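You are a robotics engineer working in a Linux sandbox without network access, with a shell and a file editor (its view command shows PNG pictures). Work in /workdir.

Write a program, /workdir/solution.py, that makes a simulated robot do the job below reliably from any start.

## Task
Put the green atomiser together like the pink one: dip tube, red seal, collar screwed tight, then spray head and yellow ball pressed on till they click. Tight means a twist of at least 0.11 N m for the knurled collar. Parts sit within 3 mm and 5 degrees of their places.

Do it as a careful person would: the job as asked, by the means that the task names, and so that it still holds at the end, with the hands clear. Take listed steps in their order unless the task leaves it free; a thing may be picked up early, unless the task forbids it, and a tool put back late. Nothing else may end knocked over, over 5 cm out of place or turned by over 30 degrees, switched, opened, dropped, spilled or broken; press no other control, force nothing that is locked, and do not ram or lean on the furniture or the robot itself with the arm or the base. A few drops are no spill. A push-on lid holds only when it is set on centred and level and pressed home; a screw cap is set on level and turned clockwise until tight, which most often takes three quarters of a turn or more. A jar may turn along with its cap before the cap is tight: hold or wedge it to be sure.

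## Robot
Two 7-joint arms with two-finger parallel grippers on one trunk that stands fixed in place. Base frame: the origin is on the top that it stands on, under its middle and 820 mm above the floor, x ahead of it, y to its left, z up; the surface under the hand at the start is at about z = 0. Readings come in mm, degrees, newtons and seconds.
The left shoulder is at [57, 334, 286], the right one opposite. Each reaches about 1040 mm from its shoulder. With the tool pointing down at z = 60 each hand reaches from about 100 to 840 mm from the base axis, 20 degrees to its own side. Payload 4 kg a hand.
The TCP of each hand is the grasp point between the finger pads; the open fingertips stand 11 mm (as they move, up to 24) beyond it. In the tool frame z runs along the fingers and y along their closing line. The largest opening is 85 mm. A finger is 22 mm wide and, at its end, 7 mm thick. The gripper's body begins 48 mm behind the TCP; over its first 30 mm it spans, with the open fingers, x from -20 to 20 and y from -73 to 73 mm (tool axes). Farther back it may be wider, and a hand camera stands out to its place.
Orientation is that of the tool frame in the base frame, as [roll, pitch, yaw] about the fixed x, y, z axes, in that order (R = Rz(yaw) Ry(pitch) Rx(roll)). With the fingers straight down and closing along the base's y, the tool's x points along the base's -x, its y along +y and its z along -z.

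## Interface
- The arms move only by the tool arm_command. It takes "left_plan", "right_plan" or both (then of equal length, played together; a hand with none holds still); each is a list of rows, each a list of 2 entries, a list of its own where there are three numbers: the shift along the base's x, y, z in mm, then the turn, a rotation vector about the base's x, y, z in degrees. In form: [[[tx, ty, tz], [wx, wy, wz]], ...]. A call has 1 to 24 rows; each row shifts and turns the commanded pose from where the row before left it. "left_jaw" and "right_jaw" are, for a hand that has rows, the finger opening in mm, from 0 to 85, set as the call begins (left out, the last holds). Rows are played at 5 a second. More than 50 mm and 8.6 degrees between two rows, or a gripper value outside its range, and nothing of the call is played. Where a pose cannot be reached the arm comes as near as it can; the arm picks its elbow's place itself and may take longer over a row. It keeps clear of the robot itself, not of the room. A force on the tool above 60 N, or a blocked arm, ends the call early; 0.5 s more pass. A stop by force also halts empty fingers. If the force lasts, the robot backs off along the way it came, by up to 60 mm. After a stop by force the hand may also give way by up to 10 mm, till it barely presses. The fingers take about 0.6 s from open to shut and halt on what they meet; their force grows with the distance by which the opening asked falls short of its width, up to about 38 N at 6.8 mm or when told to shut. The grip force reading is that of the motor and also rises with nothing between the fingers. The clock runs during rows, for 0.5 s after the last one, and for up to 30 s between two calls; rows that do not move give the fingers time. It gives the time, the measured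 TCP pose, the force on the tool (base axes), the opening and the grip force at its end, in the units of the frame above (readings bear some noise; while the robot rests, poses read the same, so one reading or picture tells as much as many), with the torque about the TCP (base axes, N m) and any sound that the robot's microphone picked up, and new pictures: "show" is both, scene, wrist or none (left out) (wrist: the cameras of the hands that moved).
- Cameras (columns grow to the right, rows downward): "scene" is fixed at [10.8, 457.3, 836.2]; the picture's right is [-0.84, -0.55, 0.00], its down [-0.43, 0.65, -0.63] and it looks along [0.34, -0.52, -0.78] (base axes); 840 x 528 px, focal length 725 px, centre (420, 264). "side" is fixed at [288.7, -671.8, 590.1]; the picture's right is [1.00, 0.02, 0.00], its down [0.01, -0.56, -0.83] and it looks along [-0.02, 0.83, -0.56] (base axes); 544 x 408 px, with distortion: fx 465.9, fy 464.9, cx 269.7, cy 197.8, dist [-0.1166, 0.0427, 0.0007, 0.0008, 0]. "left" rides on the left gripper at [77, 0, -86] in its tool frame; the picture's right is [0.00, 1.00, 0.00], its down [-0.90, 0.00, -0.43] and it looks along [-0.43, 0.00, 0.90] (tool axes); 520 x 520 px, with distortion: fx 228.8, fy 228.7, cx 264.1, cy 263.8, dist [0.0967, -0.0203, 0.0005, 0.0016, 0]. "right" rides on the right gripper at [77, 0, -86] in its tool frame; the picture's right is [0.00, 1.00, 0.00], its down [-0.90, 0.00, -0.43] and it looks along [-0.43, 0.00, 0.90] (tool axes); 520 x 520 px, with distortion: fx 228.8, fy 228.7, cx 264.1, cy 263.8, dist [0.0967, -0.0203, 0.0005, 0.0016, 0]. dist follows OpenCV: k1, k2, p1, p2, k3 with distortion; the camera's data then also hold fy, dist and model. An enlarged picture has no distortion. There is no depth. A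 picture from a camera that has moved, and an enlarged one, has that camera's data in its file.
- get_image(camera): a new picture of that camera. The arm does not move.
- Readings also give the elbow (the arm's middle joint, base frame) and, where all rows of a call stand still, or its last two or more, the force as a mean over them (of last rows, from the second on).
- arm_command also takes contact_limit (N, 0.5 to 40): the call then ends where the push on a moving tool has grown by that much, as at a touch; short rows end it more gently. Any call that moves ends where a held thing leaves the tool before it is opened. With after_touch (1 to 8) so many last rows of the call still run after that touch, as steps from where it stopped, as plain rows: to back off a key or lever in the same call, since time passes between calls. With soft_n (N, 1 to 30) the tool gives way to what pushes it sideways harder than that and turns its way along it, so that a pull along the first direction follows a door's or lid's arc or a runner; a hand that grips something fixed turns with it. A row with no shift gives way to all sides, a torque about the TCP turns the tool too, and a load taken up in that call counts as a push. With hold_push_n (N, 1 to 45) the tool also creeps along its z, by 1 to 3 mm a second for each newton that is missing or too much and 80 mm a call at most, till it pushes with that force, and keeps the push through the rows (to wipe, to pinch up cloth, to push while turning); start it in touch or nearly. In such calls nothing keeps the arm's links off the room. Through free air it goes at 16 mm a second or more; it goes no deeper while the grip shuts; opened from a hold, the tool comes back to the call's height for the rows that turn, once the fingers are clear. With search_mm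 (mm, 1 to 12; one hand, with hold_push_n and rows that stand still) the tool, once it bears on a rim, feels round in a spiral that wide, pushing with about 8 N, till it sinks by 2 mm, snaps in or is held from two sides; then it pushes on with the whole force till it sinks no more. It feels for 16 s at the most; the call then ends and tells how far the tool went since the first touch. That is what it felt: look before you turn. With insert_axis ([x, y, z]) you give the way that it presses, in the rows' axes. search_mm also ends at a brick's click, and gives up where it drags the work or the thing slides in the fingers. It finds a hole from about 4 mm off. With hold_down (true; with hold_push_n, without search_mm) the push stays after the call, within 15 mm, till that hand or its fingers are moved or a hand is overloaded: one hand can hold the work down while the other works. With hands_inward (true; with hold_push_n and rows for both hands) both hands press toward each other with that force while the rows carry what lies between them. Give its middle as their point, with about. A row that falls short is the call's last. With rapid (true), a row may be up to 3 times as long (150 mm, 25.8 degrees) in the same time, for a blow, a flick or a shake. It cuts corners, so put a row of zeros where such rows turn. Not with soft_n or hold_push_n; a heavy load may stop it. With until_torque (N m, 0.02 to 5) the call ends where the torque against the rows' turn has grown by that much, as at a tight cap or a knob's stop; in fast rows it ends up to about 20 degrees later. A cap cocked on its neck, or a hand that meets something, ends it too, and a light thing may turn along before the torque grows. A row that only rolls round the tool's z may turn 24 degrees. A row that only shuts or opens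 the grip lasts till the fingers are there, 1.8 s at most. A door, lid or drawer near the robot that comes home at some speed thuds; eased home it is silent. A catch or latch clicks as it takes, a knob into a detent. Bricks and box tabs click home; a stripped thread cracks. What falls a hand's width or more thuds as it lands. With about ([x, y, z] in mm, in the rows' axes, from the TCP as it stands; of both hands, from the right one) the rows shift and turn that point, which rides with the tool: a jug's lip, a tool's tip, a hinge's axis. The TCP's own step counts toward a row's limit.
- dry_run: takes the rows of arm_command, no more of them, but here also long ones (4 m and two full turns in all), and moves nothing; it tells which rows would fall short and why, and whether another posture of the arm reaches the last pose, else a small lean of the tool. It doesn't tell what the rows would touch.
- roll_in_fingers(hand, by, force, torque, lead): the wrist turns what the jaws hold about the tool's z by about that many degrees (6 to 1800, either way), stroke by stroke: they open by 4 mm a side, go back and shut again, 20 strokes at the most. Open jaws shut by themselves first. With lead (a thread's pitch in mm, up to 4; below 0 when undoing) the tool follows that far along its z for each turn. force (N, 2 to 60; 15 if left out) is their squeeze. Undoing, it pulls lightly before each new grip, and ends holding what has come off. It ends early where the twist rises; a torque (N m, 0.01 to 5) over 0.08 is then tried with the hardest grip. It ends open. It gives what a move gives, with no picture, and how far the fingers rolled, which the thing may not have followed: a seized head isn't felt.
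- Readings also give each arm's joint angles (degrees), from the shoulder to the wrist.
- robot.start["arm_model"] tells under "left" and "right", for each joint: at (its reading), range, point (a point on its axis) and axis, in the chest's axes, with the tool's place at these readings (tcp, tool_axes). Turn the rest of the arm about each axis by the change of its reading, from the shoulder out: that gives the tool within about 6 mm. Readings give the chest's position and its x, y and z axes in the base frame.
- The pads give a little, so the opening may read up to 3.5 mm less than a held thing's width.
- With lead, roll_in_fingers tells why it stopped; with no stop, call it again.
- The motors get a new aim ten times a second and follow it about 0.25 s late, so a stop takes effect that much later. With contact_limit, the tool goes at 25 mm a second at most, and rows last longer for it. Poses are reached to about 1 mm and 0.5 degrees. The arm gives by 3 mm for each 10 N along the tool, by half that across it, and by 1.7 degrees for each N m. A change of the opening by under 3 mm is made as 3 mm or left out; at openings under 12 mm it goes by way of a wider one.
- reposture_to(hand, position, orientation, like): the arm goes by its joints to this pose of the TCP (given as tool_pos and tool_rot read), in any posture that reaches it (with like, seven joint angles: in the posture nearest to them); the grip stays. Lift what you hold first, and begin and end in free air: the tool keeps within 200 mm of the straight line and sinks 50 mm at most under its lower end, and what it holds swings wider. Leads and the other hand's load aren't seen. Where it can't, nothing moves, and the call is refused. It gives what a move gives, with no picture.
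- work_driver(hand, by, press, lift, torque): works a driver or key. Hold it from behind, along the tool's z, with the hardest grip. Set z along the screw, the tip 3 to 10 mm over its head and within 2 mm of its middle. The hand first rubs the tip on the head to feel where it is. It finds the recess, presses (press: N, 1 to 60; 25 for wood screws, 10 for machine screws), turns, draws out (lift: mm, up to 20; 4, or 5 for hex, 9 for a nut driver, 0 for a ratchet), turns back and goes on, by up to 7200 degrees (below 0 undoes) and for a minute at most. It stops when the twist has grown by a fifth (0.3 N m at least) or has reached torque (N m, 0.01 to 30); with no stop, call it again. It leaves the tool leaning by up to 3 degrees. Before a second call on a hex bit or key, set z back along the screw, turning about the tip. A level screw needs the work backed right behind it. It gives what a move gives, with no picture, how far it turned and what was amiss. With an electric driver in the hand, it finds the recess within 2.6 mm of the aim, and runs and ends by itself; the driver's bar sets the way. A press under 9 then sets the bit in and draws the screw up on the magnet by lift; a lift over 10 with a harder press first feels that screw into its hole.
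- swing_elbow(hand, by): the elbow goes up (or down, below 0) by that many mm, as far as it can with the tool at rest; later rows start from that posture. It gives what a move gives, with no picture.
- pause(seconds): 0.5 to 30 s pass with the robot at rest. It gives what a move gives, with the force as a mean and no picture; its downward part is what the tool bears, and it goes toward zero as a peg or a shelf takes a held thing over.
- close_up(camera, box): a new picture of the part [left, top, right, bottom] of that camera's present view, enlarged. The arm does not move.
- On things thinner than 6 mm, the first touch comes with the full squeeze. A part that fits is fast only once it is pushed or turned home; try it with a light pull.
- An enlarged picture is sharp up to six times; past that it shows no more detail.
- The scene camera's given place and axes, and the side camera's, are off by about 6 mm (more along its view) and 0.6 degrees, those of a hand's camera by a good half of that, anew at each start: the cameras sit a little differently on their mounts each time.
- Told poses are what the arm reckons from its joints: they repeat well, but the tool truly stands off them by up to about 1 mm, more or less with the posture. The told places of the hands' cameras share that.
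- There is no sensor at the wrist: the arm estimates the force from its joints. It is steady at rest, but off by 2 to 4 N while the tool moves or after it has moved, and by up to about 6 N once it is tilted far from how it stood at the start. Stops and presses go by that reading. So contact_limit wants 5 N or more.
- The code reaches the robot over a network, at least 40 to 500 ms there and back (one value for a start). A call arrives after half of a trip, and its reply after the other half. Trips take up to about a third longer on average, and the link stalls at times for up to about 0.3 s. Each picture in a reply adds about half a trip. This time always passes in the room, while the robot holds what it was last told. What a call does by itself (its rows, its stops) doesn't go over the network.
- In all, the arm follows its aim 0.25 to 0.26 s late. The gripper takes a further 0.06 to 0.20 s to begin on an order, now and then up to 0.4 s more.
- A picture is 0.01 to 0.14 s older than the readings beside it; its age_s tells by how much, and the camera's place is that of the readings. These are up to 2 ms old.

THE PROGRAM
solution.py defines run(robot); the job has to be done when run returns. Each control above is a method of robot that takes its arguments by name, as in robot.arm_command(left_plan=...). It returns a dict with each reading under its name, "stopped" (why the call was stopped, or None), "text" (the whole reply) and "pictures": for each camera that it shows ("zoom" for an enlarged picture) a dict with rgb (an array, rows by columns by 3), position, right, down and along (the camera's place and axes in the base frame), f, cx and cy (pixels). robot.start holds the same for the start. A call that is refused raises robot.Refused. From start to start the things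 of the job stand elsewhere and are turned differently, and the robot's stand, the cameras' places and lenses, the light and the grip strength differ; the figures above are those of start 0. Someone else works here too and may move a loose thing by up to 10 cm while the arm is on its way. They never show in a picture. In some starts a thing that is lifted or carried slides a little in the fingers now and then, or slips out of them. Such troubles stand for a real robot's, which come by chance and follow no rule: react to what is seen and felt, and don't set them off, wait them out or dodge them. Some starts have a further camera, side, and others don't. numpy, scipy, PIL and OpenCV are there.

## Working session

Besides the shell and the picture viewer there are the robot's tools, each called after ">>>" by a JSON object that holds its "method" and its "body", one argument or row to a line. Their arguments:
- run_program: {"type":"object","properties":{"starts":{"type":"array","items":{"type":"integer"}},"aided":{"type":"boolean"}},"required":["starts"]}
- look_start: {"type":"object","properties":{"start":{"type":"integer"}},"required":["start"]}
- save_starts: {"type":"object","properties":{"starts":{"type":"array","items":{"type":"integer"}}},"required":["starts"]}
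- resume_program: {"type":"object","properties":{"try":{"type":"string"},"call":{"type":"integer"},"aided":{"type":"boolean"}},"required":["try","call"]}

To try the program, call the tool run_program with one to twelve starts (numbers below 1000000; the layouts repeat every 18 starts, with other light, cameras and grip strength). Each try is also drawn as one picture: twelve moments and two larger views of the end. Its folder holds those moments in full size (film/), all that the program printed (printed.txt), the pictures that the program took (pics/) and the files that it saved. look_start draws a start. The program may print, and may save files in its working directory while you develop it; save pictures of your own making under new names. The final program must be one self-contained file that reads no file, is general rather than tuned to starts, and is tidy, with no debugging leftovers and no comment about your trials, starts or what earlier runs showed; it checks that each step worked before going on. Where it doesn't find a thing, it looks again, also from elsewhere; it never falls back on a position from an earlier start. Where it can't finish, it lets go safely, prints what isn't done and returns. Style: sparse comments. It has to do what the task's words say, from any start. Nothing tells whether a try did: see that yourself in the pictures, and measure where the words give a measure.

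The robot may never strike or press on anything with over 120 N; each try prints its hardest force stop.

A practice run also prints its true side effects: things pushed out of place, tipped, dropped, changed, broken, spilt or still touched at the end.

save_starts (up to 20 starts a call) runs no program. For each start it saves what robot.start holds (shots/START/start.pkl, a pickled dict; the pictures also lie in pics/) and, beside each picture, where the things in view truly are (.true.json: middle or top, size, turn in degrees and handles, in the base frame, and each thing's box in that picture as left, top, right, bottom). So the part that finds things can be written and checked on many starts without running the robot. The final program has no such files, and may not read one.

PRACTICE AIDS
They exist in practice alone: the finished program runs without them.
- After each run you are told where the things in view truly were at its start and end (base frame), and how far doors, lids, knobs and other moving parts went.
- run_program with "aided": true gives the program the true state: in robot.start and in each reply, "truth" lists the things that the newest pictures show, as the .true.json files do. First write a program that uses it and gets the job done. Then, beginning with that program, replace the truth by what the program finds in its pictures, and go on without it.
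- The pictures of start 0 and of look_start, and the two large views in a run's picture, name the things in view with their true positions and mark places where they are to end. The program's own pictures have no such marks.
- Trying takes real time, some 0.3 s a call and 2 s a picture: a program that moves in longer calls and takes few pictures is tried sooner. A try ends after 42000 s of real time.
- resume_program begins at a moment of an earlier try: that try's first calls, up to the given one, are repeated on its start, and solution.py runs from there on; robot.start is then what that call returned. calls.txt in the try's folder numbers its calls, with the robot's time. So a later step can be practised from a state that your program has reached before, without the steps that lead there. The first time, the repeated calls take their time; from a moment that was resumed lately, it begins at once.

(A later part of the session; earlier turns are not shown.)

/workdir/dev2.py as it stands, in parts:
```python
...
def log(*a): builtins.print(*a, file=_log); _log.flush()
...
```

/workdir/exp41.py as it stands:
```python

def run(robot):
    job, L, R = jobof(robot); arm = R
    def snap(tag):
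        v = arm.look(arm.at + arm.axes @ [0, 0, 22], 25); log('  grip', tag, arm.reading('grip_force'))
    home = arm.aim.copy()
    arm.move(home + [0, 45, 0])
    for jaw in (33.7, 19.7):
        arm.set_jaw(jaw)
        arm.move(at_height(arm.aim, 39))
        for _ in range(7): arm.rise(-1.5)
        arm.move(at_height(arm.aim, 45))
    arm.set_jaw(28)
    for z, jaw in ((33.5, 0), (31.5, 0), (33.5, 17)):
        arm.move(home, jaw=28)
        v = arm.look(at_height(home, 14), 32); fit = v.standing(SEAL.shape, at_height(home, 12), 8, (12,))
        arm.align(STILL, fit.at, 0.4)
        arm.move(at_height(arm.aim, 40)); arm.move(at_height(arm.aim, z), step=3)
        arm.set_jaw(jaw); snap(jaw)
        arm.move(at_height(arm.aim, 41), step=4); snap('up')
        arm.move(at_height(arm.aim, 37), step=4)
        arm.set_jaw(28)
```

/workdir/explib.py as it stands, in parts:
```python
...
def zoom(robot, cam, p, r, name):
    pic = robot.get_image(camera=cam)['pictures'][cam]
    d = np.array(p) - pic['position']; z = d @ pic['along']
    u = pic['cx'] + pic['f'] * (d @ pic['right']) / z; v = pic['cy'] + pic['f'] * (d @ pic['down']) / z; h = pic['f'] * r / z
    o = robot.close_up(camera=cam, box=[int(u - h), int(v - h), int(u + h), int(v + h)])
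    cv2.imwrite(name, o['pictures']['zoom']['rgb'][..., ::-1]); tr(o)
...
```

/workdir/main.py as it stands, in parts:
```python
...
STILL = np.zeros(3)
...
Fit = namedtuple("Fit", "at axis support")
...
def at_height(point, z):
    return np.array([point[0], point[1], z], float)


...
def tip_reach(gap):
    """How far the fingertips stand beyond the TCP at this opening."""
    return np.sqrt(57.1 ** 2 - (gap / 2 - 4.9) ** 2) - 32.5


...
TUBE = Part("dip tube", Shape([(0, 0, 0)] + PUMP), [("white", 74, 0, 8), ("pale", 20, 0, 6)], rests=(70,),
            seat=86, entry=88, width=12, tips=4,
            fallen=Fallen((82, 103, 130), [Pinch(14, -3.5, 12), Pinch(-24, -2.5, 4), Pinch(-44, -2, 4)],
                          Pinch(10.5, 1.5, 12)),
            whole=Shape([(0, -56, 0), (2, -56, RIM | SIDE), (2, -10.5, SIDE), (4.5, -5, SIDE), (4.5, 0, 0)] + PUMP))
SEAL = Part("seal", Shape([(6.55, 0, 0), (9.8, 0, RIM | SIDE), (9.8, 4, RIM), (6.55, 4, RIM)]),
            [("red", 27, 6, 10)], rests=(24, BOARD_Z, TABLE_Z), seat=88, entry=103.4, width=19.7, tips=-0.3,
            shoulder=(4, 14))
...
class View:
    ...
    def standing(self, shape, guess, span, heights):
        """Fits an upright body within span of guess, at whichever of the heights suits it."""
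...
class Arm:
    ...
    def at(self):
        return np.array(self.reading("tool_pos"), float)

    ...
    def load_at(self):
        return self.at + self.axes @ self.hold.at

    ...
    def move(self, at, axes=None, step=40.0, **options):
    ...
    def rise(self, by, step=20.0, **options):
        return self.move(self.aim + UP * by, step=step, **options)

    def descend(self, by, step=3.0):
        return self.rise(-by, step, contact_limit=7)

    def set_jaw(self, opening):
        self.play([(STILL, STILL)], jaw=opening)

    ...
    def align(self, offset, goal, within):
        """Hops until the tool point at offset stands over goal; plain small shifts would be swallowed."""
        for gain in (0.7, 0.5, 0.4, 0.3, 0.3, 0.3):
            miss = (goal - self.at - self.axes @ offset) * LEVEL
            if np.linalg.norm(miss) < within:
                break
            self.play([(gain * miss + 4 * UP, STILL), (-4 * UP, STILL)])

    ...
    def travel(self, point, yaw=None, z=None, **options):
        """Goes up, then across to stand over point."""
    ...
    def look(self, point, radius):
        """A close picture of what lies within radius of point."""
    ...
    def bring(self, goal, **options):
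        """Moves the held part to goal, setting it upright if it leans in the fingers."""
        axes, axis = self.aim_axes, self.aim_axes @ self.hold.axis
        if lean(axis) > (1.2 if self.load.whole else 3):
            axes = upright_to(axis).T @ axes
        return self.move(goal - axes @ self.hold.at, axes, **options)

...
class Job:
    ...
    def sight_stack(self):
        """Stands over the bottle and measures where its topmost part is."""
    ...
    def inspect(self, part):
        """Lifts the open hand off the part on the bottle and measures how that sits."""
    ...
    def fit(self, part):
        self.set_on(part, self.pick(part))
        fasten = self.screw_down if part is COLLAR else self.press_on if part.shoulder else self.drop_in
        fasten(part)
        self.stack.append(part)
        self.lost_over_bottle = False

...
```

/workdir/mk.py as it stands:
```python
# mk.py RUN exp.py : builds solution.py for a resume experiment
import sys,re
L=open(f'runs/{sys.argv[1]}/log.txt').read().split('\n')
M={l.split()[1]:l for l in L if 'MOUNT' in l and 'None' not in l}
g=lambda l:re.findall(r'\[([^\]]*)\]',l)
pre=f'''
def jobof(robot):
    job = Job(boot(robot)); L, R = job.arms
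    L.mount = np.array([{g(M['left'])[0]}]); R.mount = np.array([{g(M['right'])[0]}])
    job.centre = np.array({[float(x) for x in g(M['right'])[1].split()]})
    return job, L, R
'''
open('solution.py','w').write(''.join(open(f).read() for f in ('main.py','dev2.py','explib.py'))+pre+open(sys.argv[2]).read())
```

```bash
cd /workdir && cat ex.sh; cat sm.py; grep -v "^T " runs/032_start1/log.txt | cut -c1-190 | tail -120
```

```text
#!/bin/bash
# ex.sh RUN PATTERN THING N : log from pattern on
awk "/$2/{f=1} f" runs/$1/log.txt | sed -E "s/  J \[.*//; s/^   T.*($3 \[[^;]*).*/    \1/; s/\['stops so far.*//" | grep -vE "spot|zs15|^   T" | cut -c1-${5:-125} | head -$4
import sys,glob,re
# one summary per run
for a in sys.argv[1:]:
  for d in sorted(glob.glob(f'runs/{a}')):
    L=open(d+'/log.txt').read().split('\n')
    calls=[l for l in L if l.startswith('#')]
    print('##',d[5:],calls[-1].split()[:2] if calls else '')
    out=[]; cur=''
    for l in L:
        if l.startswith('=='): out.append('\n  '+l.split()[2][:4]+':' if l.startswith('== pick') else ' '+l.split()[1][:5])
        elif l.startswith('>>>'): out.append(' <'+l[4:]+'>')
        elif 'MOUNT' in l: out.append(' M'+str([round(float(x),1) for x in re.findall(r'-?[\d.]+',l)[:3]]).replace(' ','')+('FAIL' if 'None' in l else ''))
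        elif 'fit v' in l and 'zs15' not in l and 'zs10' not in l:
            sup=re.search(r'sup ([\d.]+)',l).group(1)[1:]; nums=[[float(x) for x in g.split()] for g in re.findall(r'\[([^\]]*)\]',l)]
            if 'HELD' in l: out.append(f' H({nums[1][0]:.1f},{nums[1][1]:.1f},{nums[1][2]:.1f} l{nums[2][0]:.0f},{nums[2][1]:.0f} {sup})')
            elif 'zs2.5' in l: out.append(f' z{nums[0][2]:.1f} l{nums[2][0]:.0f},{nums[2][1]:.0f} {sup}')
            else: out.append(' '+sup)
        elif 'dry' in l and 'False' in l: out.append(' dryX')
        elif l.startswith('#'):
            F=re.search(r'F \[[^\]]*, (-?\d+)\]',l).group(1); z=re.search(r'(-?[\d.]+) *\] y',l).group(1)
            if 'heard' in l: out.append(' '+re.search(r'heard: ([^\']*)',l).group(1)+'@'+F)
            if 'TOUCH' in l: out.append(f' T{z}')
            elif 'roll' in l: out.append(' r'+re.search(r'rolled: (-?\d+)',l).group(1)+('!' if 'torque asked' in l else ''))
            elif 'reach' in l: out.append(' REACH')
            else:
                m=re.search(r'gap [\d.]+ (\S.*?)   J',l)
                if m and 'heard' not in l and m.group(1).strip(): out.append(' {'+m.group(1)[:90]+'}')
            if "'jaw': 0.0" in l: out.append(' '+l.split()[2]+'g'+re.search(r'gap ([\d.]+)',l).group(1))
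    print(''.join(out))
    T=[l for l in L if l.startswith('   T')]
    if T: print(T[-1].replace(', ',','))
#331 532s r   [318.8, -3.7, 148.5] y-0 F [-1, -1, -1] gap 33.1     J [29, 30, -32, 105, 20, 51, 109] [242, -237, 654]
   T p tube [319, -3, 72] y-61 t0; k seal [323, 79, 14] y-76 t0; collar [234, 259, 21] y-84 t0; y head [317, -89, 26] y-84 t0; e ball [282, -167, 36] y-84 t0; bottle [319, -4, 49] y-84 t0
   fit v86 seal [318.73  -3.52  84.84] tool [ 0.19  0.29 63.66] lean [-0.1 -0.1] sup 0.38 zs2.5
   RED 0.00
>>> Starting over: the seal is not on the bottle.
== pick seal
#333 534s r   [318.6, -4.1, 215.4] y-0 F [1, 0, -1] gap 33.1     J [26, 24, -36, 99, 16, 62, 113] [214, -262, 672]
#334 536s r  {'jaw': 85.0} [329.9, 151.5, 269.7] y-0 F [0, 0, 0] gap 85.0     J [45, 39, -33, 63, 20, 83, 106] [251, -150, 615]
   T p tube [319, -3, 72] y-61 t0; k seal [323, 79, 14] y-76 t0; collar [234, 259, 21] y-84 t0; y head [317, -89, 26] y-84 t0; e ball [282, -167, 36] y-84 t0; bottle [319, -4, 49] y-84 t0
#336 539s r  {'jaw': 85.0} [330.4, -98.5, 269.8] y-0 F [-1, 0, 0] gap 85.0     J [11, 12, -35, 103, 7, 68, 131] [142, -321, 698]
   T p tube [319, -3, 72] y-61 t0; k seal [323, 79, 14] y-76 t0; collar [234, 259, 21] y-84 t0; y head [317, -89, 26] y-84 t0; e ball [282, -167, 36] y-84 t0; bottle [319, -4, 49] y-84 t0
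   spot v87 ('red', 27, 6, 10) [(0.77, 321, 82), (0.16, 399, 201)]
   spot v88 ('red', 27, 6, 10) [(0.77, 322, 73), (0.19, 367, -138)]
#338 542s r   [322.0, 74.0, 215.4] y-0 F [-1, -1, -1] gap 85.0     J [36, 32, -34, 86, 19, 67, 107] [243, -207, 644]
   T p tube [319, -3, 72] y-61 t0; k seal [323, 79, 14] y-76 t0; collar [234, 259, 21] y-84 t0; y head [317, -89, 26] y-84 t0; e ball [282, -167, 36] y-84 t0; bottle [319, -4, 49] y-84 t0
   fit v89 seal [323.7   79.08  10.73] tool [ -1.68   4.73 204.68] lean [-0.  0.] sup 0.97 zs15
   fit v89 seal [323.37  79.07  12.  ] tool [ -1.36   4.72 203.41] lean [0. 0.] sup 0.95 zs0
   dry -20 0 True
#341 544s r  {'jaw': 33.7} [324.0, 80.3, 215.7] y-20 F [0, -1, -1] gap 33.5     J [39, 32, -29, 85, 16, 67, 89] [235, -196, 645]
#342 552s r  {'cl': 7} [323.2, 80.3, 51.1] y-20 F [1, -1, 0] gap 33.5     J [43, 45, -22, 96, 23, 44, 84] [279, -133, 587]
   T p tube [319, -3, 72] y-61 t0; k seal [323, 79, 14] y-76 t0; collar [234, 259, 21] y-84 t0; y head [317, -89, 26] y-84 t0; e ball [282, -167, 36] y-84 t0; bottle [319, -4, 49] y-84 t0
   fit v90 seal [323.78  79.2   11.46] tool [-0.99 -0.77 39.64] lean [-0.  0.] sup 0.99 zs15
   fit v90 seal [323.49  79.32  11.99] tool [-0.68 -0.75 39.12] lean [ 0. -0.] sup 0.99 zs0
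#344 553s r   [323.4, 79.3, 51.2] y-20 F [0, -1, 0] gap 33.5     J [43, 45, -23, 96, 23, 44, 84] [279, -134, 587]
#345 555s r  {'cl': 7} [324.1, 79.5, 36.5] y-20 F [0, 0, 0] gap 33.5     J [43, 46, -22, 97, 24, 42, 83] [284, -127, 579]
#346 556s r  {'jaw': 17.7} [324.1, 79.5, 36.7] y-20 F [0, 0, 0] gap 17.9     J [43, 46, -22, 97, 24, 42, 83] [284, -127, 579]
#347 557s r   [323.7, 79.3, 56.4] y-20 F [0, 0, 0] gap 17.9     J [43, 44, -23, 96, 23, 44, 84] [278, -137, 590]
== set_on seal None
#348 560s r   [323.9, 79.8, 214.6] y-20 F [0, 0, 0] gap 17.9     J [39, 32, -29, 85, 16, 67, 89] [236, -197, 644]
#349 561s r   [319.2, -3.2, 214.6] y-0 F [0, 0, 0] gap 17.9     J [27, 24, -34, 99, 15, 61, 113] [212, -260, 672]
   T p tube [319, -3, 72] y-61 t0; k seal [319, -3, 190] y-56 t1; collar [234, 259, 21] y-84 t0; y head [317, -89, 26] y-84 t0; e ball [282, -167, 36] y-84 t0; bottle [319, -4, 49] y-84 t0
   fit v91 dip tube [319.52  -3.39  86.  ] tool [  0.13  -0.41 128.6 ] lean [0. 0.] sup 0.65 zs0
#351 563s r   [319.6, -2.1, 151.3] y0 F [0, 0, 0] gap 17.9     J [29, 29, -32, 105, 20, 52, 110] [241, -237, 654]
   T p tube [319, -3, 72] y-61 t0; k seal [319, -2, 127] y-56 t1; collar [234, 259, 21] y-84 t0; y head [317, -89, 26] y-84 t0; e ball [282, -167, 36] y-84 t0; bottle [319, -4, 49] y-84 t0
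   fit v92 seal [319.65  -2.18 124.87] tool [-0.   -0.04 26.43] lean [-0.4  0.1] sup 0.46 HELD
#353 564s r   [319.5, -1.9, 145.0] y0 F [0, 0, 1] gap 17.9     J [29, 30, -32, 105, 20, 51, 109] [243, -234, 652]
#354 565s r   [319.7, -3.0, 144.9] y0 F [-1, 0, 0] gap 17.9     J [29, 30, -32, 105, 20, 50, 110] [243, -235, 653]
#355 567s r   [319.5, -2.9, 144.6] y0 F [1, 0, 0] gap 17.9     J [29, 30, -32, 105, 20, 50, 109] [243, -235, 653]
#356 568s r   [319.7, -2.7, 144.9] y0 F [0, 1, -1] gap 17.9     J [29, 30, -32, 105, 20, 50, 109] [243, -235, 653]
#357 569s r   [319.1, -3.5, 145.1] y0 F [1, 0, 0] gap 17.9     J [29, 30, -32, 105, 20, 50, 109] [243, -235, 653]
#358 571s r  {'cl': 7} [319.6, -3.0, 128.5] y0 F [1, 0, 0] gap 17.6 TOUCH    J [30, 31, -31, 106, 22, 48, 108] [251, -228, 647]
== press_on seal
#359 572s r   [318.8, -3.9, 127.7] y0 F [0, 0, 1] gap 17.6     J [30, 31, -31, 107, 22, 48, 108] [251, -228, 647]
#360 573s r   [319.1, -3.1, 126.7] y0 F [0, -1, 4] gap 17.6     J [30, 32, -31, 107, 22, 48, 108] [251, -228, 646]
#361 574s r   [319.3, -3.7, 125.1] y0 F [0, 0, 4] gap 17.9     J [30, 32, -31, 107, 22, 47, 108] [252, -227, 646]
#362 575s r   [319.6, -3.5, 122.4] y0 F [0, -1, 5] gap 17.6     J [30, 32, -31, 107, 22, 47, 108] [254, -226, 645]
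#363 576s r   [319.4, -3.0, 122.1] y0 F [0, 0, 7] gap 17.6     J [30, 32, -31, 107, 22, 47, 108] [253, -226, 645]
#364 577s r   [319.6, -2.5, 121.5] y0 F [0, 0, 10] gap 17.9     J [30, 32, -31, 107, 22, 46, 108] [253, -226, 645]
#365 578s r   [319.5, -2.5, 121.3] y0 F [0, 1, 12] gap 17.9     J [30, 32, -31, 108, 22, 46, 108] [253, -226, 645]
#366 579s r   [319.5, -2.5, 121.0] y0 F [-1, 2, 16] gap 18.3     J [30, 32, -31, 108, 22, 46, 108] [253, -227, 645]
#367 580s r   [319.2, -2.0, 120.9] y0 tilt-0.8,0.7 F [0, 2, 20] gap 19.1     J [30, 32, -31, 108, 22, 45, 107] [252, -227, 646]
#368 581s r   [319.4, -1.9, 120.6] y0 tilt-1.1,0.8 F [-1, 3, 22] gap 19.1     J [30, 32, -31, 108, 22, 45, 107] [252, -227, 646]
#369 582s r   [319.6, -1.9, 120.1] y0 tilt-1.2,0.9 F [0, 3, 25] gap 19.5     J [30, 32, -31, 108, 23, 45, 107] [252, -227, 646]
#370 583s r   [319.8, -1.9, 120.0] y-0 tilt-1.5,1.0 F [0, 3, 29] gap 18.7     J [30, 31, -31, 109, 23, 44, 107] [251, -228, 647]
#371 584s r   [319.9, -1.6, 119.9] y-0 tilt-1.3,1.0 F [0, 2, 32] gap 19.1     J [30, 32, -31, 108, 23, 44, 107] [252, -227, 646]
#372 585s r   [319.8, -1.3, 119.3] y-0 tilt-1.5,1.1 F [0, 4, 35] gap 19.5     J [30, 32, -31, 109, 23, 44, 107] [251, -227, 646]
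#373 586s r   [319.8, -1.1, 119.0] y-0 tilt-1.6,1.2 F [0, 5, 38] gap 19.9     J [30, 32, -31, 109, 23, 44, 107] [251, -228, 646]
#374 587s r   [319.7, -0.7, 118.6] y-0 tilt-1.7,1.3 F [0, 4, 42] gap 20.7     J [30, 31, -31, 109, 23, 43, 107] [251, -227, 647]
#375 588s r   [319.7, -0.5, 118.2] y0 tilt-2.0,1.4 F [-1, 5, 45] gap 21.4     J [30, 31, -31, 109, 23, 43, 107] [251, -228, 647]
#376 589s r   [319.7, -0.5, 118.3] y-0 tilt-2.2,1.4 F [-1, 6, 47] gap 21.4     J [30, 31, -31, 109, 23, 43, 107] [251, -229, 647]
#377 591s r   [319.8, -0.3, 118.2] y0 tilt-2.4,1.5 F [-1, 5, 51] gap 21.8     J [30, 31, -31, 110, 23, 42, 107] [251, -229, 647]
#378 592s r   [319.5, -3.2, 120.7] y0 F [0, 0, 1] gap 16.0 stopped in row 1 (right hand): the held thing left the tool; the commanded pose is now the measured one    J [30, 32, -31, 107, 22,
>>> Starting over: the seal slipped out of the fingers.
== pick seal
#379 594s r   [318.7, -3.5, 215.4] y0 F [0, 0, -1] gap 16.0     J [26, 24, -36, 99, 16, 62, 113] [214, -263, 672]
#380 595s r  {'jaw': 33.7} [319.7, -2.1, 214.7] y0 F [0, -1, 0] gap 33.9     J [26, 24, -36, 99, 16, 62, 113] [216, -262, 671]
#381 598s r   [319.7, -1.7, 149.0] y0 F [0, 0, 0] gap 33.9     J [28, 30, -34, 105, 21, 51, 108] [245, -239, 653]
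   T p tube [319, -4, 72] y-64 t0; k seal [319, -3, 101] y-50 t37; collar [234, 258, 21] y-84 t0; y head [317, -89, 26] y-84 t0; e ball [282, -167, 36] y-84 t0; bottle [319, -4, 49] y-84 t0
   fit v93 seal [319.9   -3.96  86.33] tool [ 0.13 -2.47 62.67] lean [-3.2 -0. ] sup 0.32 zs2.5
#383 600s r   [320.4, -1.8, 215.1] y0 F [1, -1, -1] gap 33.9     J [25, 25, -37, 99, 17, 62, 112] [218, -263, 670]
#384 602s r  {'jaw': 85.0} [330.3, 152.2, 270.1] y0 F [0, 0, 1] gap 85.0     J [44, 39, -34, 63, 21, 83, 105] [253, -152, 615]
   T p tube [319, -4, 72] y-64 t0; k seal [319, -3, 101] y-50 t37; collar [234, 258, 21] y-84 t0; y head [317, -89, 26] y-84 t0; e ball [282, -167, 36] y-84 t0; bottle [319, -4, 49] y-84 t0
#386 605s r  {'jaw': 85.0} [329.7, -98.0, 269.9] y0 F [1, 0, 0] gap 85.0     J [9, 12, -37, 103, 8, 67, 131] [141, -324, 699]
   T p tube [319, -4, 72] y-64 t0; k seal [319, -3, 101] y-50 t37; collar [234, 258, 21] y-84 t0; y head [317, -89, 26] y-84 t0; e ball [282, -167, 36] y-84 t0; bottle [319, -4, 49] y-84 t0
   spot v94 ('red', 27, 6, 10) [(0.32, 335, -44), (0.2, 399, 203)]
   spot v95 ('red', 27, 6, 10) [(0.46, 339, 24), (0.2, 367, -139), (0.18, 408, 176)]
#388 609s r   [330.5, -537.7, 270.1] y-70 F [-1, -1, 0] gap 85.0     J [-34, 7, 4, 107, -1, 66, 149] [98, -362, 704]
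#389 613s l   [334.2, -43.5, 214.3] y-0 F [1, 1, 1] gap 85.0     J [39, 28, -21, 90, 11, 64, 117] [213, 213, 660]
   T p tube [319, -4, 72] y-64 t0; k seal [319, -3, 101] y-50 t37; collar [234, 258, 21] y-84 t0; y head [317, -89, 26] y-84 t0; e ball [282, -167, 36] y-84 t0; bottle [319, -4, 49] y-84 t0
   fit v96 seal [329.73 -20.52  28.09] tool [  4.18  23.29 186.17] lean [ 0. -0.] sup 0.28 zs15
   fit v96 seal [330.69 -20.29  24.  ] tool [  3.22  23.53 190.26] lean [-0. -0.] sup 0.23 zs0
#391 616s l   [366.7, -137.0, 215.0] y-0 F [0, 1, 0] gap 85.0     J [46, 40, -21, 69, 13, 74, 114] [250, 142, 611]
   T p tube [319, -4, 72] y-64 t0; k seal [319, -3, 101] y-50 t37; collar [234, 258, 21] y-84 t0; y head [317, -89, 26] y-84 t0; e ball [282, -167, 36] y-84 t0; bottle [319, -4, 49] y-84 t0
   fit v97 seal [ 369.09 -135.65   27.95] tool [ -2.72   1.35 187.05] lean [-0.  0.] sup 0.27 zs15
   fit v97 seal [ 370.51 -135.44   24.  ] tool [ -4.14   1.57 190.99] lean [-0.  0.] sup 0.22 zs0
#393 619s l   [398.6, 204.9, 214.8] y-0 F [1, 0, -1] gap 85.0     J [3, 15, -20, 109, 6, 57, 154] [165, 330, 693]
   T p tube [319, -4, 72] y-64 t0; k seal [319, -3, 101] y-50 t37; collar [234, 258, 21] y-84 t0; y head [317, -89, 26] y-84 t0; e ball [282, -167, 36] y-84 t0; bottle [319, -4, 49] y-84 t0
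   fit v98 seal [420.52 207.    21.58] tool [-22.25   2.48 193.17] lean [-0.  0.] sup 0.29 zs15
   fit v98 seal [419.59 206.82  24.  ] tool [-21.32   2.29 190.76] lean [ 0. -0.] sup 0.25 zs0
#395 620s l   [407.7, 177.7, 215.0] y-0 F [0, 0, 0] gap 85.0     J [9, 17, -19, 106, 6, 58, 150] [180, 318, 689]
   T p tube [319, -4, 72] y-64 t0; k seal [319, -3, 101] y-50 t37; collar [234, 258, 21] y-84 t0; y head [317, -89, 26] y-84 t0; e ball [282, -167, 36] y-84 t0; bottle [319, -4, 49] y-84 t0
   fit v99 seal [418.26 201.95  23.12] tool [-11.19  23.93 191.89] lean [ 0. -0.] sup 0.26 zs15
   fit v99 seal [418.08 201.91  24.  ] tool [-11.01  23.89 191.  ] lean [ 0. -0.] sup 0.27 zs0
#397 624s l  {'jaw': 85.0} [258.6, -208.3, 268.7] y-0 F [0, 1, 0] gap 85.0     J [59, 41, -23, 57, 15, 85, 101] [204, 99, 607]
   T p tube [319, -4, 72] y-64 t0; k seal [319, -3, 101] y-50 t37; collar [234, 258, 21] y-84 t0; y head [317, -89, 26] y-84 t0; e ball [282, -167, 36] y-84 t0; bottle [319, -4, 49] y-84 t0
#399 627s l  {'jaw': 85.0} [278.8, 20.4, 268.7] y-0 F [0, 1, 1] gap 85.0     J [34, 14, -25, 99, 6, 68, 119] [145, 279, 695]
   T p tube [319, -4, 72] y-64 t0; k seal [319, -3, 101] y-50 t37; collar [234, 258, 21] y-84 t0; y head [317, -89, 26] y-84 t0; e ball [282, -167, 36] y-84 t0; bottle [319, -4, 49] y-84 t0
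#401 630s l  {'jaw': 85.0} [259.1, 250.9, 269.5] y0 F [0, 0, 1] gap 85.0     J [12, -10, -7, 123, -2, 67, 162] [-14, 351, 700]
   T p tube [319, -4, 72] y-64 t0; k seal [319, -3, 101] y-50 t37; collar [234, 258, 21] y-84 t0; y head [317, -89, 26] y-84 t0; e ball [282, -167, 36] y-84 t0
   spot v100 ('red', 27, 6, 10) [(0.27, 359, 61), (0.18, 368, -137), (0.17, 421, -164)]
   spot v101 ('red', 27, 6, 10) [(0.41, 352, -7), (0.15, 361, -149)]
   spot v102 ('red', 27, 6, 10) []
#403 633s l   [329.2, 541.0, 268.8] y70 F [1, 1, 1] gap 85.0     J [-16, 8, 26, 106, -3, 67, 152] [114, 352, 703]
#404 637s r   [359.8, 62.6, 217.3] y0 F [0, -1, -1] gap 85.0     J [32, 34, -35, 84, 20, 68, 111] [259, -216, 639]
   T p tube [319, -4, 72] y-64 t0; k seal [319, -3, 101] y-50 t37; collar [234, 258, 21] y-84 t0; y head [317, -89, 26] y-84 t0; e ball [282, -167, 36] y-84 t0; bottle [319, -4, 49] y-84 t0
   fit v103 seal [344.38  35.46  24.21] tool [ 16.24 -28.07 192.89] lean [ 0. -0.] sup 0.10 zs15
   fit v103 seal [344.41  35.42  24.  ] tool [ 16.2  -28.11 193.1 ] lean [-0. -0.] sup 0.11 zs0
#406 643s r   [330.4, -537.0, 270.7] y-70 F [0, 0, 0] gap 85.0     J [-35, 7, 3, 106, -1, 66, 148] [97, -363, 704]
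#407 648s l   [367.6, -135.1, 213.5] y-0 F [0, 0, -2] gap 85.0     J [48, 39, -16, 69, 10, 73, 116] [242, 138, 613]
   T p tube [319, -4, 72] y-64 t0; k seal [319, -3, 101] y-50 t37; collar [234, 258, 21] y-84 t0; y head [317, -89, 26] y-84 t0; e ball [282, -167, 36] y-84 t0; bottle [319, -4, 49] y-84 t0
   fit v104 seal [ 365.23 -147.79   24.31] tool [  1.69 -12.69 189.19] lean [-0.  0.] sup 0.25 zs15
   fit v104 seal [ 365.35 -147.82   24.  ] tool [  1.57 -12.72 189.51] lean [-0. -0.] sup 0.25 zs0
#409 654s l   [329.8, 540.2, 269.5] y70 F [-1, 1, 1] gap 85.0     J [-19, 7, 22, 106, -3, 67, 152] [111, 353, 703]
#410 657s r   [421.1, -163.3, 215.5] y0 F [1, 0, 0] gap 85.0     J [4, 20, -27, 103, 10, 60, 145] [201, -326, 682]
   T p tube [319, -4, 72] y-64 t0; k seal [319, -3, 101] y-50 t37; collar [234, 258, 21] y-84 t0; y head [317, -89, 26] y-84 t0; e ball [282, -167, 36] y-84 t0; bottle [319, -4, 49] y-84 t0
   fit v105 seal [ 420.03 -182.31   21.42] tool [  1.41 -19.35 194.05] lean [ 0. -0.] sup 0.21 zs15
   fit v105 seal [ 419.28 -182.08   24.  ] tool [  2.16 -19.12 191.46] lean [ 0. -0.] sup 0.20 zs0
>>> Stopped: the seal was not found. Not done: seal, collar, spray head, ball.
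#412 659s r   [420.7, -161.8, 215.6] y0 F [0, 0, 0] gap 85.0     J [4, 20, -27, 103, 10, 60, 145] [202, -325, 682]
#413 663s r   [330.8, -537.0, 269.8] y-70 F [-1, 0, 0] gap 85.0     J [-36, 7, 2, 107, 0, 66, 148] [96, -363, 704]
```

```bash
cd /workdir && ./ex.sh 030_start62 "== pick seal" "k seal" 48; grep -n "" exp41.py; ls exp4*.py; python3 sm.py '030_start62' '030_start66'
```

```text
== pick seal
#66 106s r   [280.8, -51.9, 215.5] y0 F [0, -2, 0] gap 26.4   
#67 109s r   [308.3, 242.4, 216.0] y0 F [0, 0, 0] gap 26.4   
    k seal [307, 243, 26] y-89 t0
   fit v19 seal [305.64 243.65  24.  ] tool [  2.66   1.93 192.  ] lean [ 0. -0.] sup 0.99 zs0
   dry 0 0 True
#70 111s r  {'jaw': 33.7} [305.0, 244.4, 216.0] y0 F [1, -2, 0] gap 33.2   
#71 113s r   [304.6, 244.7, 62.8] y0 F [0, -2, 0] gap 33.2   
    k seal [307, 243, 26] y-89 t0
   fit v20 seal [305.97 243.67  24.  ] tool [-1.37 -0.9  38.8 ] lean [-0.  0.] sup 0.99 zs0
#73 114s r   [306.5, 243.1, 62.5] y0 F [3, 0, 0] gap 33.2   
#74 115s r   [305.6, 243.9, 61.7] y0 F [2, -1, 0] gap 33.2   
#75 116s r  {'cl': 7} [305.9, 243.9, 48.7] y0 F [3, -2, 0] gap 33.2   
#76 118s r  {'jaw': 0.0} [305.9, 243.8, 48.5] y0 F [2, -2, 0] gap 19.5   
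#77 119s r   [305.8, 243.6, 69.5] y0 F [0, 0, 1] gap 19.5   
== set_on seal None
#78 120s r   [305.5, 243.9, 216.4] y0 F [2, -2, 0] gap 19.5   
#79 123s r   [281.0, -52.0, 215.0] y0 F [2, 0, 0] gap 19.5   
    k seal [281, -52, 193] y-89 t0
   fit v21 dip tube [281.61 -52.36  86.  ] tool [ -0.61   0.09 129.  ] lean [0. 0.] sup 0.72 zs0
#81 124s r   [280.8, -50.9, 151.4] y0 F [0, -1, 0] gap 19.5   
    k seal [281, -51, 129] y-89 t0
   fit v22 seal [280.91 -50.86 127.05] tool [-0.11  0.12 24.35] lean [0.3 0. ] sup 0.90 HELD
#83 125s r   [280.4, -51.9, 143.3] y0 F [0, -1, 0] gap 19.5   
#84 126s r   [281.5, -51.5, 143.3] y0 F [1, -1, 2] gap 19.5   
#85 128s r   [281.4, -51.6, 143.4] y0 F [1, -2, 1] gap 19.5   
#86 129s r   [281.5, -52.6, 143.6] y0 F [0, -1, 0] gap 19.5   
#87 131s r  {'cl': 7} [281.8, -52.3, 126.5] y0 F [2, -1, 0] gap 19.5 TOUCH  
== press_on seal
#88 132s r   [281.8, -52.4, 126.4] y0 F [2, 0, 4] gap 19.5   
#89 133s r   [281.8, -52.3, 126.4] y0 F [1, -1, 9] gap 19.5   
#90 133s r   [281.7, -52.3, 125.5] y0 F [2, -1, 13] gap 19.5   
#91 134s r   [281.7, -52.3, 124.5] y0 F [1, 0, 14] gap 19.5   
#92 135s r   [281.6, -52.3, 122.4] y0 F [1, -2, 16] gap 19.5   
#93 136s r   [282.1, -52.2, 120.3] y0 F [2, -2, 16] gap 19.5   
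#94 137s r   [282.0, -52.5, 118.6] y0 F [1, 0, 15] gap 19.5   
#95 138s r   [282.0, -52.4, 116.8] y0 F [2, -2, 14] gap 19.5   
#96 138s r   [281.8, -52.2, 114.6] y0 F [1, -1, 15] gap 19.5   
#97 139s r   [281.7, -52.2, 112.6] y0 F [2, -2, 16] gap 19.5   
#98 140s r   [281.8, -52.2, 111.9] y0 F [0, -3, 20] gap 19.5   
#99 141s r   [281.8, -52.2, 111.8] y0 F [0, -2, 24] gap 19.5   
#100 142s r   [281.8, -52.1, 111.8] y0 F [0, -3, 29] gap 19.5   
#101 142s r   [281.8, -52.2, 111.8] y0 F [0, -3, 33] gap 19.5   
#102 143s r   [281.8, -52.1, 111.7] y0 F [-1, -4, 38] gap 19.5   
#103 144s r   [281.6, -52.7, 111.9] y0 F [1, 0, 1] gap 19.5   
#104 145s r  {'jaw': 33.7} [281.6, -52.7, 111.8] y0 F [2, -1, 1] gap 34.1   
#105 146s r   [281.6, -52.8, 148.1] y0 F [-1, -1, -1] gap 34.1   
    k seal [282, -53, 90] y-89 t0
1:
2:def run(robot):
3:    job, L, R = jobof(robot); arm = R
4:    def snap(tag):
5:        v = arm.look(arm.at + arm.axes @ [0, 0, 22], 25); log('  grip', tag, arm.reading('grip_force'))
6:    home = arm.aim.copy()
7:    arm.move(home + [0, 45, 0])
8:    for jaw in (33.7, 19.7):
9:        arm.set_jaw(jaw)
10:        arm.move(at_height(arm.aim, 39))
11:        for _ in range(7): arm.rise(-1.5)
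12:        arm.move(at_height(arm.aim, 45))
13:    arm.set_jaw(28)
14:    for z, jaw in ((33.5, 0), (31.5, 0), (33.5, 17)):
15:        arm.move(home, jaw=28)
16:        v = arm.look(at_height(home, 14), 32); fit = v.standing(SEAL.shape, at_height(home, 12), 8, (12,))
17:        arm.align(STILL, fit.at, 0.4)
18:        arm.move(at_height(arm.aim, 40)); arm.move(at_height(arm.aim, z), step=3)
19:        arm.set_jaw(jaw); snap(jaw)
20:        arm.move(at_height(arm.aim, 41), step=4); snap('up')
21:        arm.move(at_height(arm.aim, 37), step=4)
22:        arm.set_jaw(28)
exp4.py
exp40.py
exp41.py
## 030_start62 ['#232', '394s']
 M[3.7,-0.9,-0.1] M[0.3,2.3,4.1] .99
  dip: .78 .83 rg12.1 set_o .00 H(-0.5,0.2,27.9 l0,0 .81) T113.7 drop_ z85.6 l0,0 .76
  seal: .99 .99 rg19.5 set_o .72 H(-0.1,0.1,24.4 l0,0 .90) T126.5 press z87.9 l0,0 .69
  coll: .90 .89 rg29.4 set_o .77 H(-0.3,0.4,27.2 l-0,-0 .94) T110.6 screw r500 r462! r2! z77.4 l0,0 .86
  spra: .92 .90 lg18.0 set_o .83 H(0.9,0.5,26.4 l0,0 .92) T137.5 press z108.8 l2,-0 .93 snap@29 z103.5 l0,-0 .95 strai .72
  ball: .00 .91 lg30.1 set_o .93 H(0.2,0.5,42.8 l-0,1 .95) press snap@29 z123.8 l2,0 .99 strai .67 <The atomiser is put together.>
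   T p tube [283,-53,72] y-92 t0; k seal [283,-53,90] y-93 t0; collar [283,-53,86] y-117 t0; y head [279,-53,118] y-90 t1; e ball [283,-53,147] y-89 t1; bottle [283,-53,49] y-89 t0
## 030_start66 ['#219', '364s']
 M[-1.1,0.3,0.7] M[-0.3,-1.0,3.4] .40 REACH .27 .95
  dip: .76 .76 rg11.9 set_o .97 H(0.7,-0.2,29.1 l0,0 .66) T114.7 drop_ z86.0 l-1,-0 .68
  seal: .98 .97 rg19.1 set_o .65 H(-1.3,0.0,24.4 l1,-0 .90) T125.3 press z87.6 l-0,-0 .69
  coll: .80 .85 rg29.7 set_o .78 H(-0.7,0.1,26.8 l0,-0 .95) T110.4 screw r500 r432! r2! z77.3 l-0,-0 .84
  spra: .93 .91 lg18.2 set_o .84 H(0.2,0.2,26.4 l0,0 .92) T137.1 press z108.2 l1,0 .96 snap@29 z103.4 l0,0 .94 strai .70
  ball: .00 .91 lg30.4 set_o .96 H(-0.2,-0.2,40.3 l-0,-0 .86) press snap@17 z123.6 l0,-0 .97 strai .66 <The atomiser is put together.>
   T p tube [309,-105,72] y-96 t0; k seal [309,-105,90] y-97 t0; collar [309,-105,86] y-115 t0; y head [305,-105,118] y-97 t0; e ball [309,-106,147] y-70 t0; bottle [309,-105,49] y-97 t0
```

```bash
cd /workdir && cat > exp42.py <<'E'

def run(robot):
    job, L, R = jobof(robot); arm = job.arm = R
    job.stack.append(TUBE); job.heading = 180
    N = ('neck seal', 'dip tube')
    home = arm.aim.copy()
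    arm.move(home, jaw=33.7)
    v = arm.look(at_height(home, 14), 32); fit = v.standing(SEAL.shape, at_height(home, 12), 8, (12,))
    arm.align(STILL, fit.at, 0.4)
    arm.descend(arm.at[2] - 12.5 - tip_reach(19.7), 5)
    arm.set_jaw(0)
    in_plane = arm.axes * [1, 0, 1]
    arm.hold = Fit((fit.at - arm.at) @ in_plane, fit.axis @ in_plane, 1.0)
    log('hold', arm.hold)
    arm.rise(20, step=10)
    arm.travel(job.centre, None)
    goal = job.sight_stack()
    arm.bring(at_height(goal, 127))
    arm.look(arm.load_at, 25)
    arm.bring(at_height(goal, 119))
    arm.align(arm.hold.at, goal, 0.4)
    arm.descend(arm.load_at[2] - 86); log('load', arm.load_at)
    arm.look(arm.load_at, 25)
    zoom(robot, 'scene', arm.load_at, 40, 'z1.jpg')
    arm.set_jaw(23)
    arm.look(arm.load_at, 25)
    arm.set_jaw(34)
    job.inspect(SEAL)
E
python3 mk.py 030_start61 exp42.py
```

```text
(no output)
```

>>> {"method": "resume_program", "body": {
  "try": "030_start61",
  "call": 86,
  "aided": true
}}

```text
start 61: the program crashed; ended at 170 s after 12 calls; force stops 0; side effects: atomiser seal is still touched; picture: runs/034_start61/film.png
truly, at the start (base frame, mm): dip tube middle [390.0, 101.0, 56.0], turned -102.0 degrees; neck seal middle [381.0, 180.0, 26.0], turned -102.0 degrees; knurled collar middle [293.0, 173.0, 21.0], turned -102.0 degrees; spray head middle [262.0, -183.0, 26.0], turned -102.0 degrees; squeeze ball middle [203.0, -246.0, 36.0], turned -102.0 degrees; make-up lamp switch middle [628.0, -211.0, 375.0], turned to 50.0 degrees (shut 0.0, open 50.0); nail lamp plug middle [647.0, -123.0, 260.0], turned -102.0 degrees; nail lamp button middle [510.0, -221.0, 109.0], slid to -0.0 (shut 0.0, open 3.0); toothbrush charger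 plug middle [605.0, -318.0, 260.0], turned -102.0 degrees; nail lamp middle [502.0, -163.0, 53.0], turned -102.0 degrees; curling wand plug middle [586.0, -406.0, 260.0], turned -102.0 degrees; finished pink atomiser middle [307.0, -265.0, 92.0], turned -102.0 degrees; green atomiser bottle middle [290.0, -103.0, 49.0], turned -102.0 degrees; nail lamp cord middle [634.0, -111.0, 81.0]; toothbrush charger cord middle [593.0, -302.0, 85.0]; wax heat dial middle [451.0, 63.0, 40.0], turned to 0.0 degrees (shut 0.0, open 140.0)
truly, at the end (base frame, mm): dip tube middle [291.0, -103.0, 72.0], turned -102.0 degrees; neck seal middle [290.0, -103.0, 190.0], turned -105.0 degrees; knurled collar middle [293.0, 173.0, 21.0], turned -102.0 degrees; spray head middle [262.0, -183.0, 26.0], turned -102.0 degrees; squeeze ball middle [203.0, -246.0, 36.0], turned -102.0 degrees; green atomiser bottle middle [290.0, -103.0, 49.0], turned -102.0 degrees; atomiser work board middle [300.0, -33.0, 35.0], turned -102.0 degrees; finished pink atomiser middle [307.0, -265.0, 92.0], turned -102.0 degrees; nail lamp button middle [510.0, -221.0, 109.0], slid to -0.0 (shut 0.0, open 3.0); wax heat dial middle [451.0, 63.0, 40.0], turned to 0.0 degrees (shut 0.0, open 140.0); nail lamp middle [502.0, -163.0, 53.0], turned -102.0 degrees; hot roller middle [454.0, 399.0, 30.0], turned 78.0 degrees; hair dryer switch middle [435.0, 345.0, 48.0], turned to -0.0 degrees (shut 0.0, open 50.0); hair dryer middle [411.0, 316.0, 36.0], turned -102.0 degrees; cleaner start button middle [545.0, 472.0, 25.0], slid to -0.0 (shut 0.0, open 3.0); wax warmer middle [537.0, 44.0, 38.0], turned -102.0 degrees
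truly, parts that move: make-up lamp switch turns from 0 (shut) to 50 (open) degrees: 50 at the start, 50 to 50 on the way, 50 at the end; nail lamp button slides from 0 (shut) to 3 (open) mm: -0 at the start, -0 to -0 on the way, -0 at the end; wax heat dial turns from 0 (shut) to 140 (open) degrees: 0 at the start, 0 to 0 on the way, 0 at the end; roller heater switch turns from 0 (shut) to 50 (open) degrees: -0 at the start, -0 to -0 on the way, -0 at the end; hair dryer switch turns from 0 (shut) to 50 (open) degrees: -0 at the start, -0 to -0 on the way, -0 at the end; cleaner start button slides from 0 (shut) to 3 (open) mm: -0 at the start, -0 to -0 on the way, -0 at the end; ultrasonic cleaner lid turns from 0 (shut) to 100 (open) degrees: -0 at the start, -0 to -0 on the way, -0 at the end
Traceback (most recent call last):
  File "solution.py", line 1166, in run
    arm.bring(at_height(goal, 127))
    ~~~~~~~~~^^^^^^^^^^^^^^^^^^^^^^
  File "solution.py", line 652, in bring
    if lean(axis) > (1.2 if self.load.whole else 3):
                            ^^^^^^^^^^^^^^^
AttributeError: 'NoneType' object has no attribute 'whole'
```

```bash
cd /workdir && sed -i 's/    log(.hold., arm.hold)/    log("hold", arm.hold); arm.load = SEAL._replace(width=arm.gap)/' exp42.py && python3 mk.py 030_start61 exp42.py
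```

```text
(no output)
```

>>> {"method": "resume_program", "body": {
  "try": "030_start61",
  "call": 86,
  "aided": true
}}

```text
start 61: the program crashed; ended at 167 s after 10 calls; force stops 0; side effects: none; picture: runs/035_start61/film.png
truly, at the start (base frame, mm): dip tube middle [390.0, 101.0, 56.0], turned -102.0 degrees; neck seal middle [381.0, 180.0, 26.0], turned -102.0 degrees; knurled collar middle [293.0, 173.0, 21.0], turned -102.0 degrees; spray head middle [262.0, -183.0, 26.0], turned -102.0 degrees; squeeze ball middle [203.0, -246.0, 36.0], turned -102.0 degrees; make-up lamp switch middle [628.0, -211.0, 375.0], turned to 50.0 degrees (shut 0.0, open 50.0); nail lamp plug middle [647.0, -123.0, 260.0], turned -102.0 degrees; nail lamp button middle [510.0, -221.0, 109.0], slid to -0.0 (shut 0.0, open 3.0); toothbrush charger plug middle [605.0, -318.0, 260.0], turned -102.0 degrees; nail lamp middle [502.0, -163.0, 53.0], turned -102.0 degrees; curling wand plug middle [586.0, -406.0, 260.0], turned -102.0 degrees; finished pink atomiser middle [307.0, -265.0, 92.0], turned -102.0 degrees; green atomiser bottle middle [290.0, -103.0, 49.0], turned -102.0 degrees; nail lamp cord middle [634.0, -111.0, 81.0]; toothbrush charger cord middle [593.0, -302.0, 85.0]; wax heat dial middle [451.0, 63.0, 40.0], turned to 0.0 degrees (shut 0.0, open 140.0)
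truly, at the end (base frame, mm): dip tube middle [291.0, -103.0, 72.0], turned -102.0 degrees; neck seal middle [324.0, 1.0, 14.0], turned -101.0 degrees; knurled collar middle [293.0, 173.0, 21.0], turned -102.0 degrees; spray head middle [262.0, -183.0, 26.0], turned -102.0 degrees; squeeze ball middle [203.0, -246.0, 36.0], turned -102.0 degrees; atomiser work board middle [300.0, -33.0, 35.0], turned -102.0 degrees; green atomiser bottle middle [290.0, -103.0, 49.0], turned -102.0 degrees; wax heat dial middle [451.0, 63.0, 40.0], turned to 0.0 degrees (shut 0.0, open 140.0); wax warmer middle [537.0, 44.0, 38.0], turned -102.0 degrees; finished pink atomiser middle [307.0, -265.0, 92.0], turned -102.0 degrees; nail lamp middle [502.0, -163.0, 53.0], turned -102.0 degrees; nail lamp button middle [510.0, -221.0, 109.0], slid to -0.0 (shut 0.0, open 3.0); hot roller middle [454.0, 399.0, 30.0], turned 78.0 degrees; roller heater switch middle [509.0, 203.0, 28.0], turned to -0.0 degrees (shut 0.0, open 50.0); hair dryer switch middle [435.0, 345.0, 48.0], turned to -0.0 degrees (shut 0.0, open 50.0); hair dryer middle [411.0, 316.0, 36.0], turned -102.0 degrees
truly, parts that move: make-up lamp switch turns from 0 (shut) to 50 (open) degrees: 50 at the start, 50 to 50 on the way, 50 at the end; nail lamp button slides from 0 (shut) to 3 (open) mm: -0 at the start, -0 to -0 on the way, -0 at the end; wax heat dial turns from 0 (shut) to 140 (open) degrees: 0 at the start, 0 to 0 on the way, 0 at the end; roller heater switch turns from 0 (shut) to 50 (open) degrees: -0 at the start, -0 to -0 on the way, -0 at the end; hair dryer switch turns from 0 (shut) to 50 (open) degrees: -0 at the start, -0 to -0 on the way, -0 at the end; cleaner start button slides from 0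 (shut) to 3 (open) mm: -0 at the start, -0 to -0 on the way, -0 at the end
Traceback (most recent call last):
  File "solution.py", line 1164, in run
    arm.travel(job.centre, None)
    ~~~~~~~~~~^^^^^^^^^^^^^^^^^^
  File "solution.py", line 569, in travel
    self.move(at_height(self.aim, self.ceiling(self.aim)))
    ~~~~~~~~~^^^^^^^^^^^^^^^^^^^^^^^^^^^^^^^^^^^^^^^^^^^^^
  File "solution.py", line 536, in move
    reply = self.play([(shift / count, spin / count)] * min(24, count - done), **options)
  File "solution.py", line 522, in play
    raise Slipped(f"the {name} slipped out of the fingers")
<run_path>.Slipped: the seal slipped out of the fingers
```

```bash
cd /workdir && ./ex.sh 035_start61 "" "k seal" 60; cat sheet.py | head -20; ls runs/035_start61
```

```text
#1 160s r  {'jaw': 33.7} [324.3, 2.9, 51.7] y0 F [-1, 0, -1] gap 33.6   
    k seal [324, 3, 14] y-105 t0
   fit v1 seal [323.96   3.13  11.99] tool [-0.01  0.03 39.71] lean [ 0. -0.] sup 0.98 zs0
#3 161s r   [324.2, 3.1, 51.4] y0 F [0, 0, -1] gap 33.6   
#4 163s r  {'cl': 7} [324.0, 2.9, 36.6] y0 F [0, 0, -1] gap 33.6   
#5 164s r  {'jaw': 0.0} [324.5, 3.0, 37.7] y0 F [0, 0, 1] gap 8.8   
hold Fit(at=array([ 0.31,  0.  , 25.71]), axis=array([ 0.01,  0.  , -1.  ]), support=1.0)
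#6 165s r   [323.7, 2.6, 56.9] y0 F [0, 0, -2] gap 8.8   
#7 167s r   [324.4, 3.5, 175.4] y0 F [0, 1, -1] gap 0.0 stopped in row 4 (right hand): the held thing left the tool; the comm
import sys,glob,cv2,numpy as np
d=glob.glob(f'runs/{sys.argv[1]}*')[0]
a=sys.argv[2:]; size=400; cols=5
if a and a[0].startswith('s'): size=int(a[0][1:]); cols=max(1,1600//size); a=a[1:]
fs=[f'{d}/fit{int(n):03d}.jpg' for n in a] if a else sorted(glob.glob(d+'/fit*.jpg'))
ims=[cv2.resize(cv2.imread(f),(size,size),interpolation=cv2.INTER_AREA) for f in fs]
cols=min(cols,len(ims))
while len(ims)%cols: ims.append(np.zeros_like(ims[0]))
cv2.imwrite('v/a.png',np.vstack([np.hstack(ims[i:i+cols]) for i in range(0,len(ims),cols)]))
calls.txt
film
film.png
fit001.jpg
log.txt
pics
printed.txt
solution.py
view001.pkl
```

```bash
cd /workdir && for s in 0 3 4 5; do echo == $s; grep -nE "DROP seal|jaw': 17.7|MOUNT" runs/032_start$s/log.txt | head -4 | cut -c1-110; done; grep -n "17.7" runs/032_start0/calls.txt | head -3 | cut -c1-150; grep -n "" runs/032_start0/calls.txt | sed -n 1,3p | cut -c1-200
```

```text
== 0
28:   MOUNT left [6.806, -1.742, -6.417, 0.138, 0.077, 0.009] [301.69 -85.85  86.  ]
48:   MOUNT right [-4.158, 0.511, 6.482, -0.293, 0.388, 0.17] [301.34 -85.86  86.  ]
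261:>>> DROP seal 0.15 [362.7 159.  214.7]
283:#195 332s r  {'jaw': 17.7} [362.6, 159.0, 36.8] y-30 F [-1, 0, 0] gap 17.7     J [33, 64, -54, 76, 53, 65,
== 3
28:   MOUNT left [-5.226, 1.414, 4.705, 0.013, -0.105, -0.215] [321.18 -34.77  86.  ]
48:   MOUNT right [0.229, 0.743, -2.751, 0.056, 0.21, -0.34] [321.52 -35.15  86.  ]
159:>>> DROP seal 0.6 [320.3  84.9 213.5]
181:#119 218s r  {'jaw': 17.7} [320.4, 85.8, 37.0] y-0 F [1, 3, 0] gap 18.7     J [21, 73, -77, 95, 73, 76, 68
== 4
28:   MOUNT left [-0.043, 0.949, 1.988, -0.2, -0.219, 0.276] [297.57 -30.89  86.  ]
48:   MOUNT right [0.748, -6.558, 0.771, 0.119, 0.387, 0.1] [297.73 -30.52  86.  ]
162:>>> DROP seal 0.41 [291.3 144.4 215. ]
185:#122 194s r  {'jaw': 17.7} [289.5, 145.9, 36.9] y-0 F [1, -1, -1] gap 18.4     J [56, 48, -14, 88, 15, 45,
== 5
28:   MOUNT left [0.555, -2.284, -2.415, 0.184, 0.325, 0.114] [233.52 -38.53  86.  ]
48:   MOUNT right [2.202, 0.485, -6.014, -0.027, -0.151, 0.154] [233.   -38.97  86.  ]
144:>>> DROP seal 0.95 [236.9 -22.5 214.8]
172:#110 227s r  {'jaw': 17.7} [193.4, 41.9, 37.2] y0 F [1, 0, 1] gap 18.1     J [51, 40, -27, 115, 33, 32, 79
517:517 748.9 s arm_command
1:1 1.5 s arm_command
2:2 4.2 s arm_command
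3:3 10.3 s reposture_to
```

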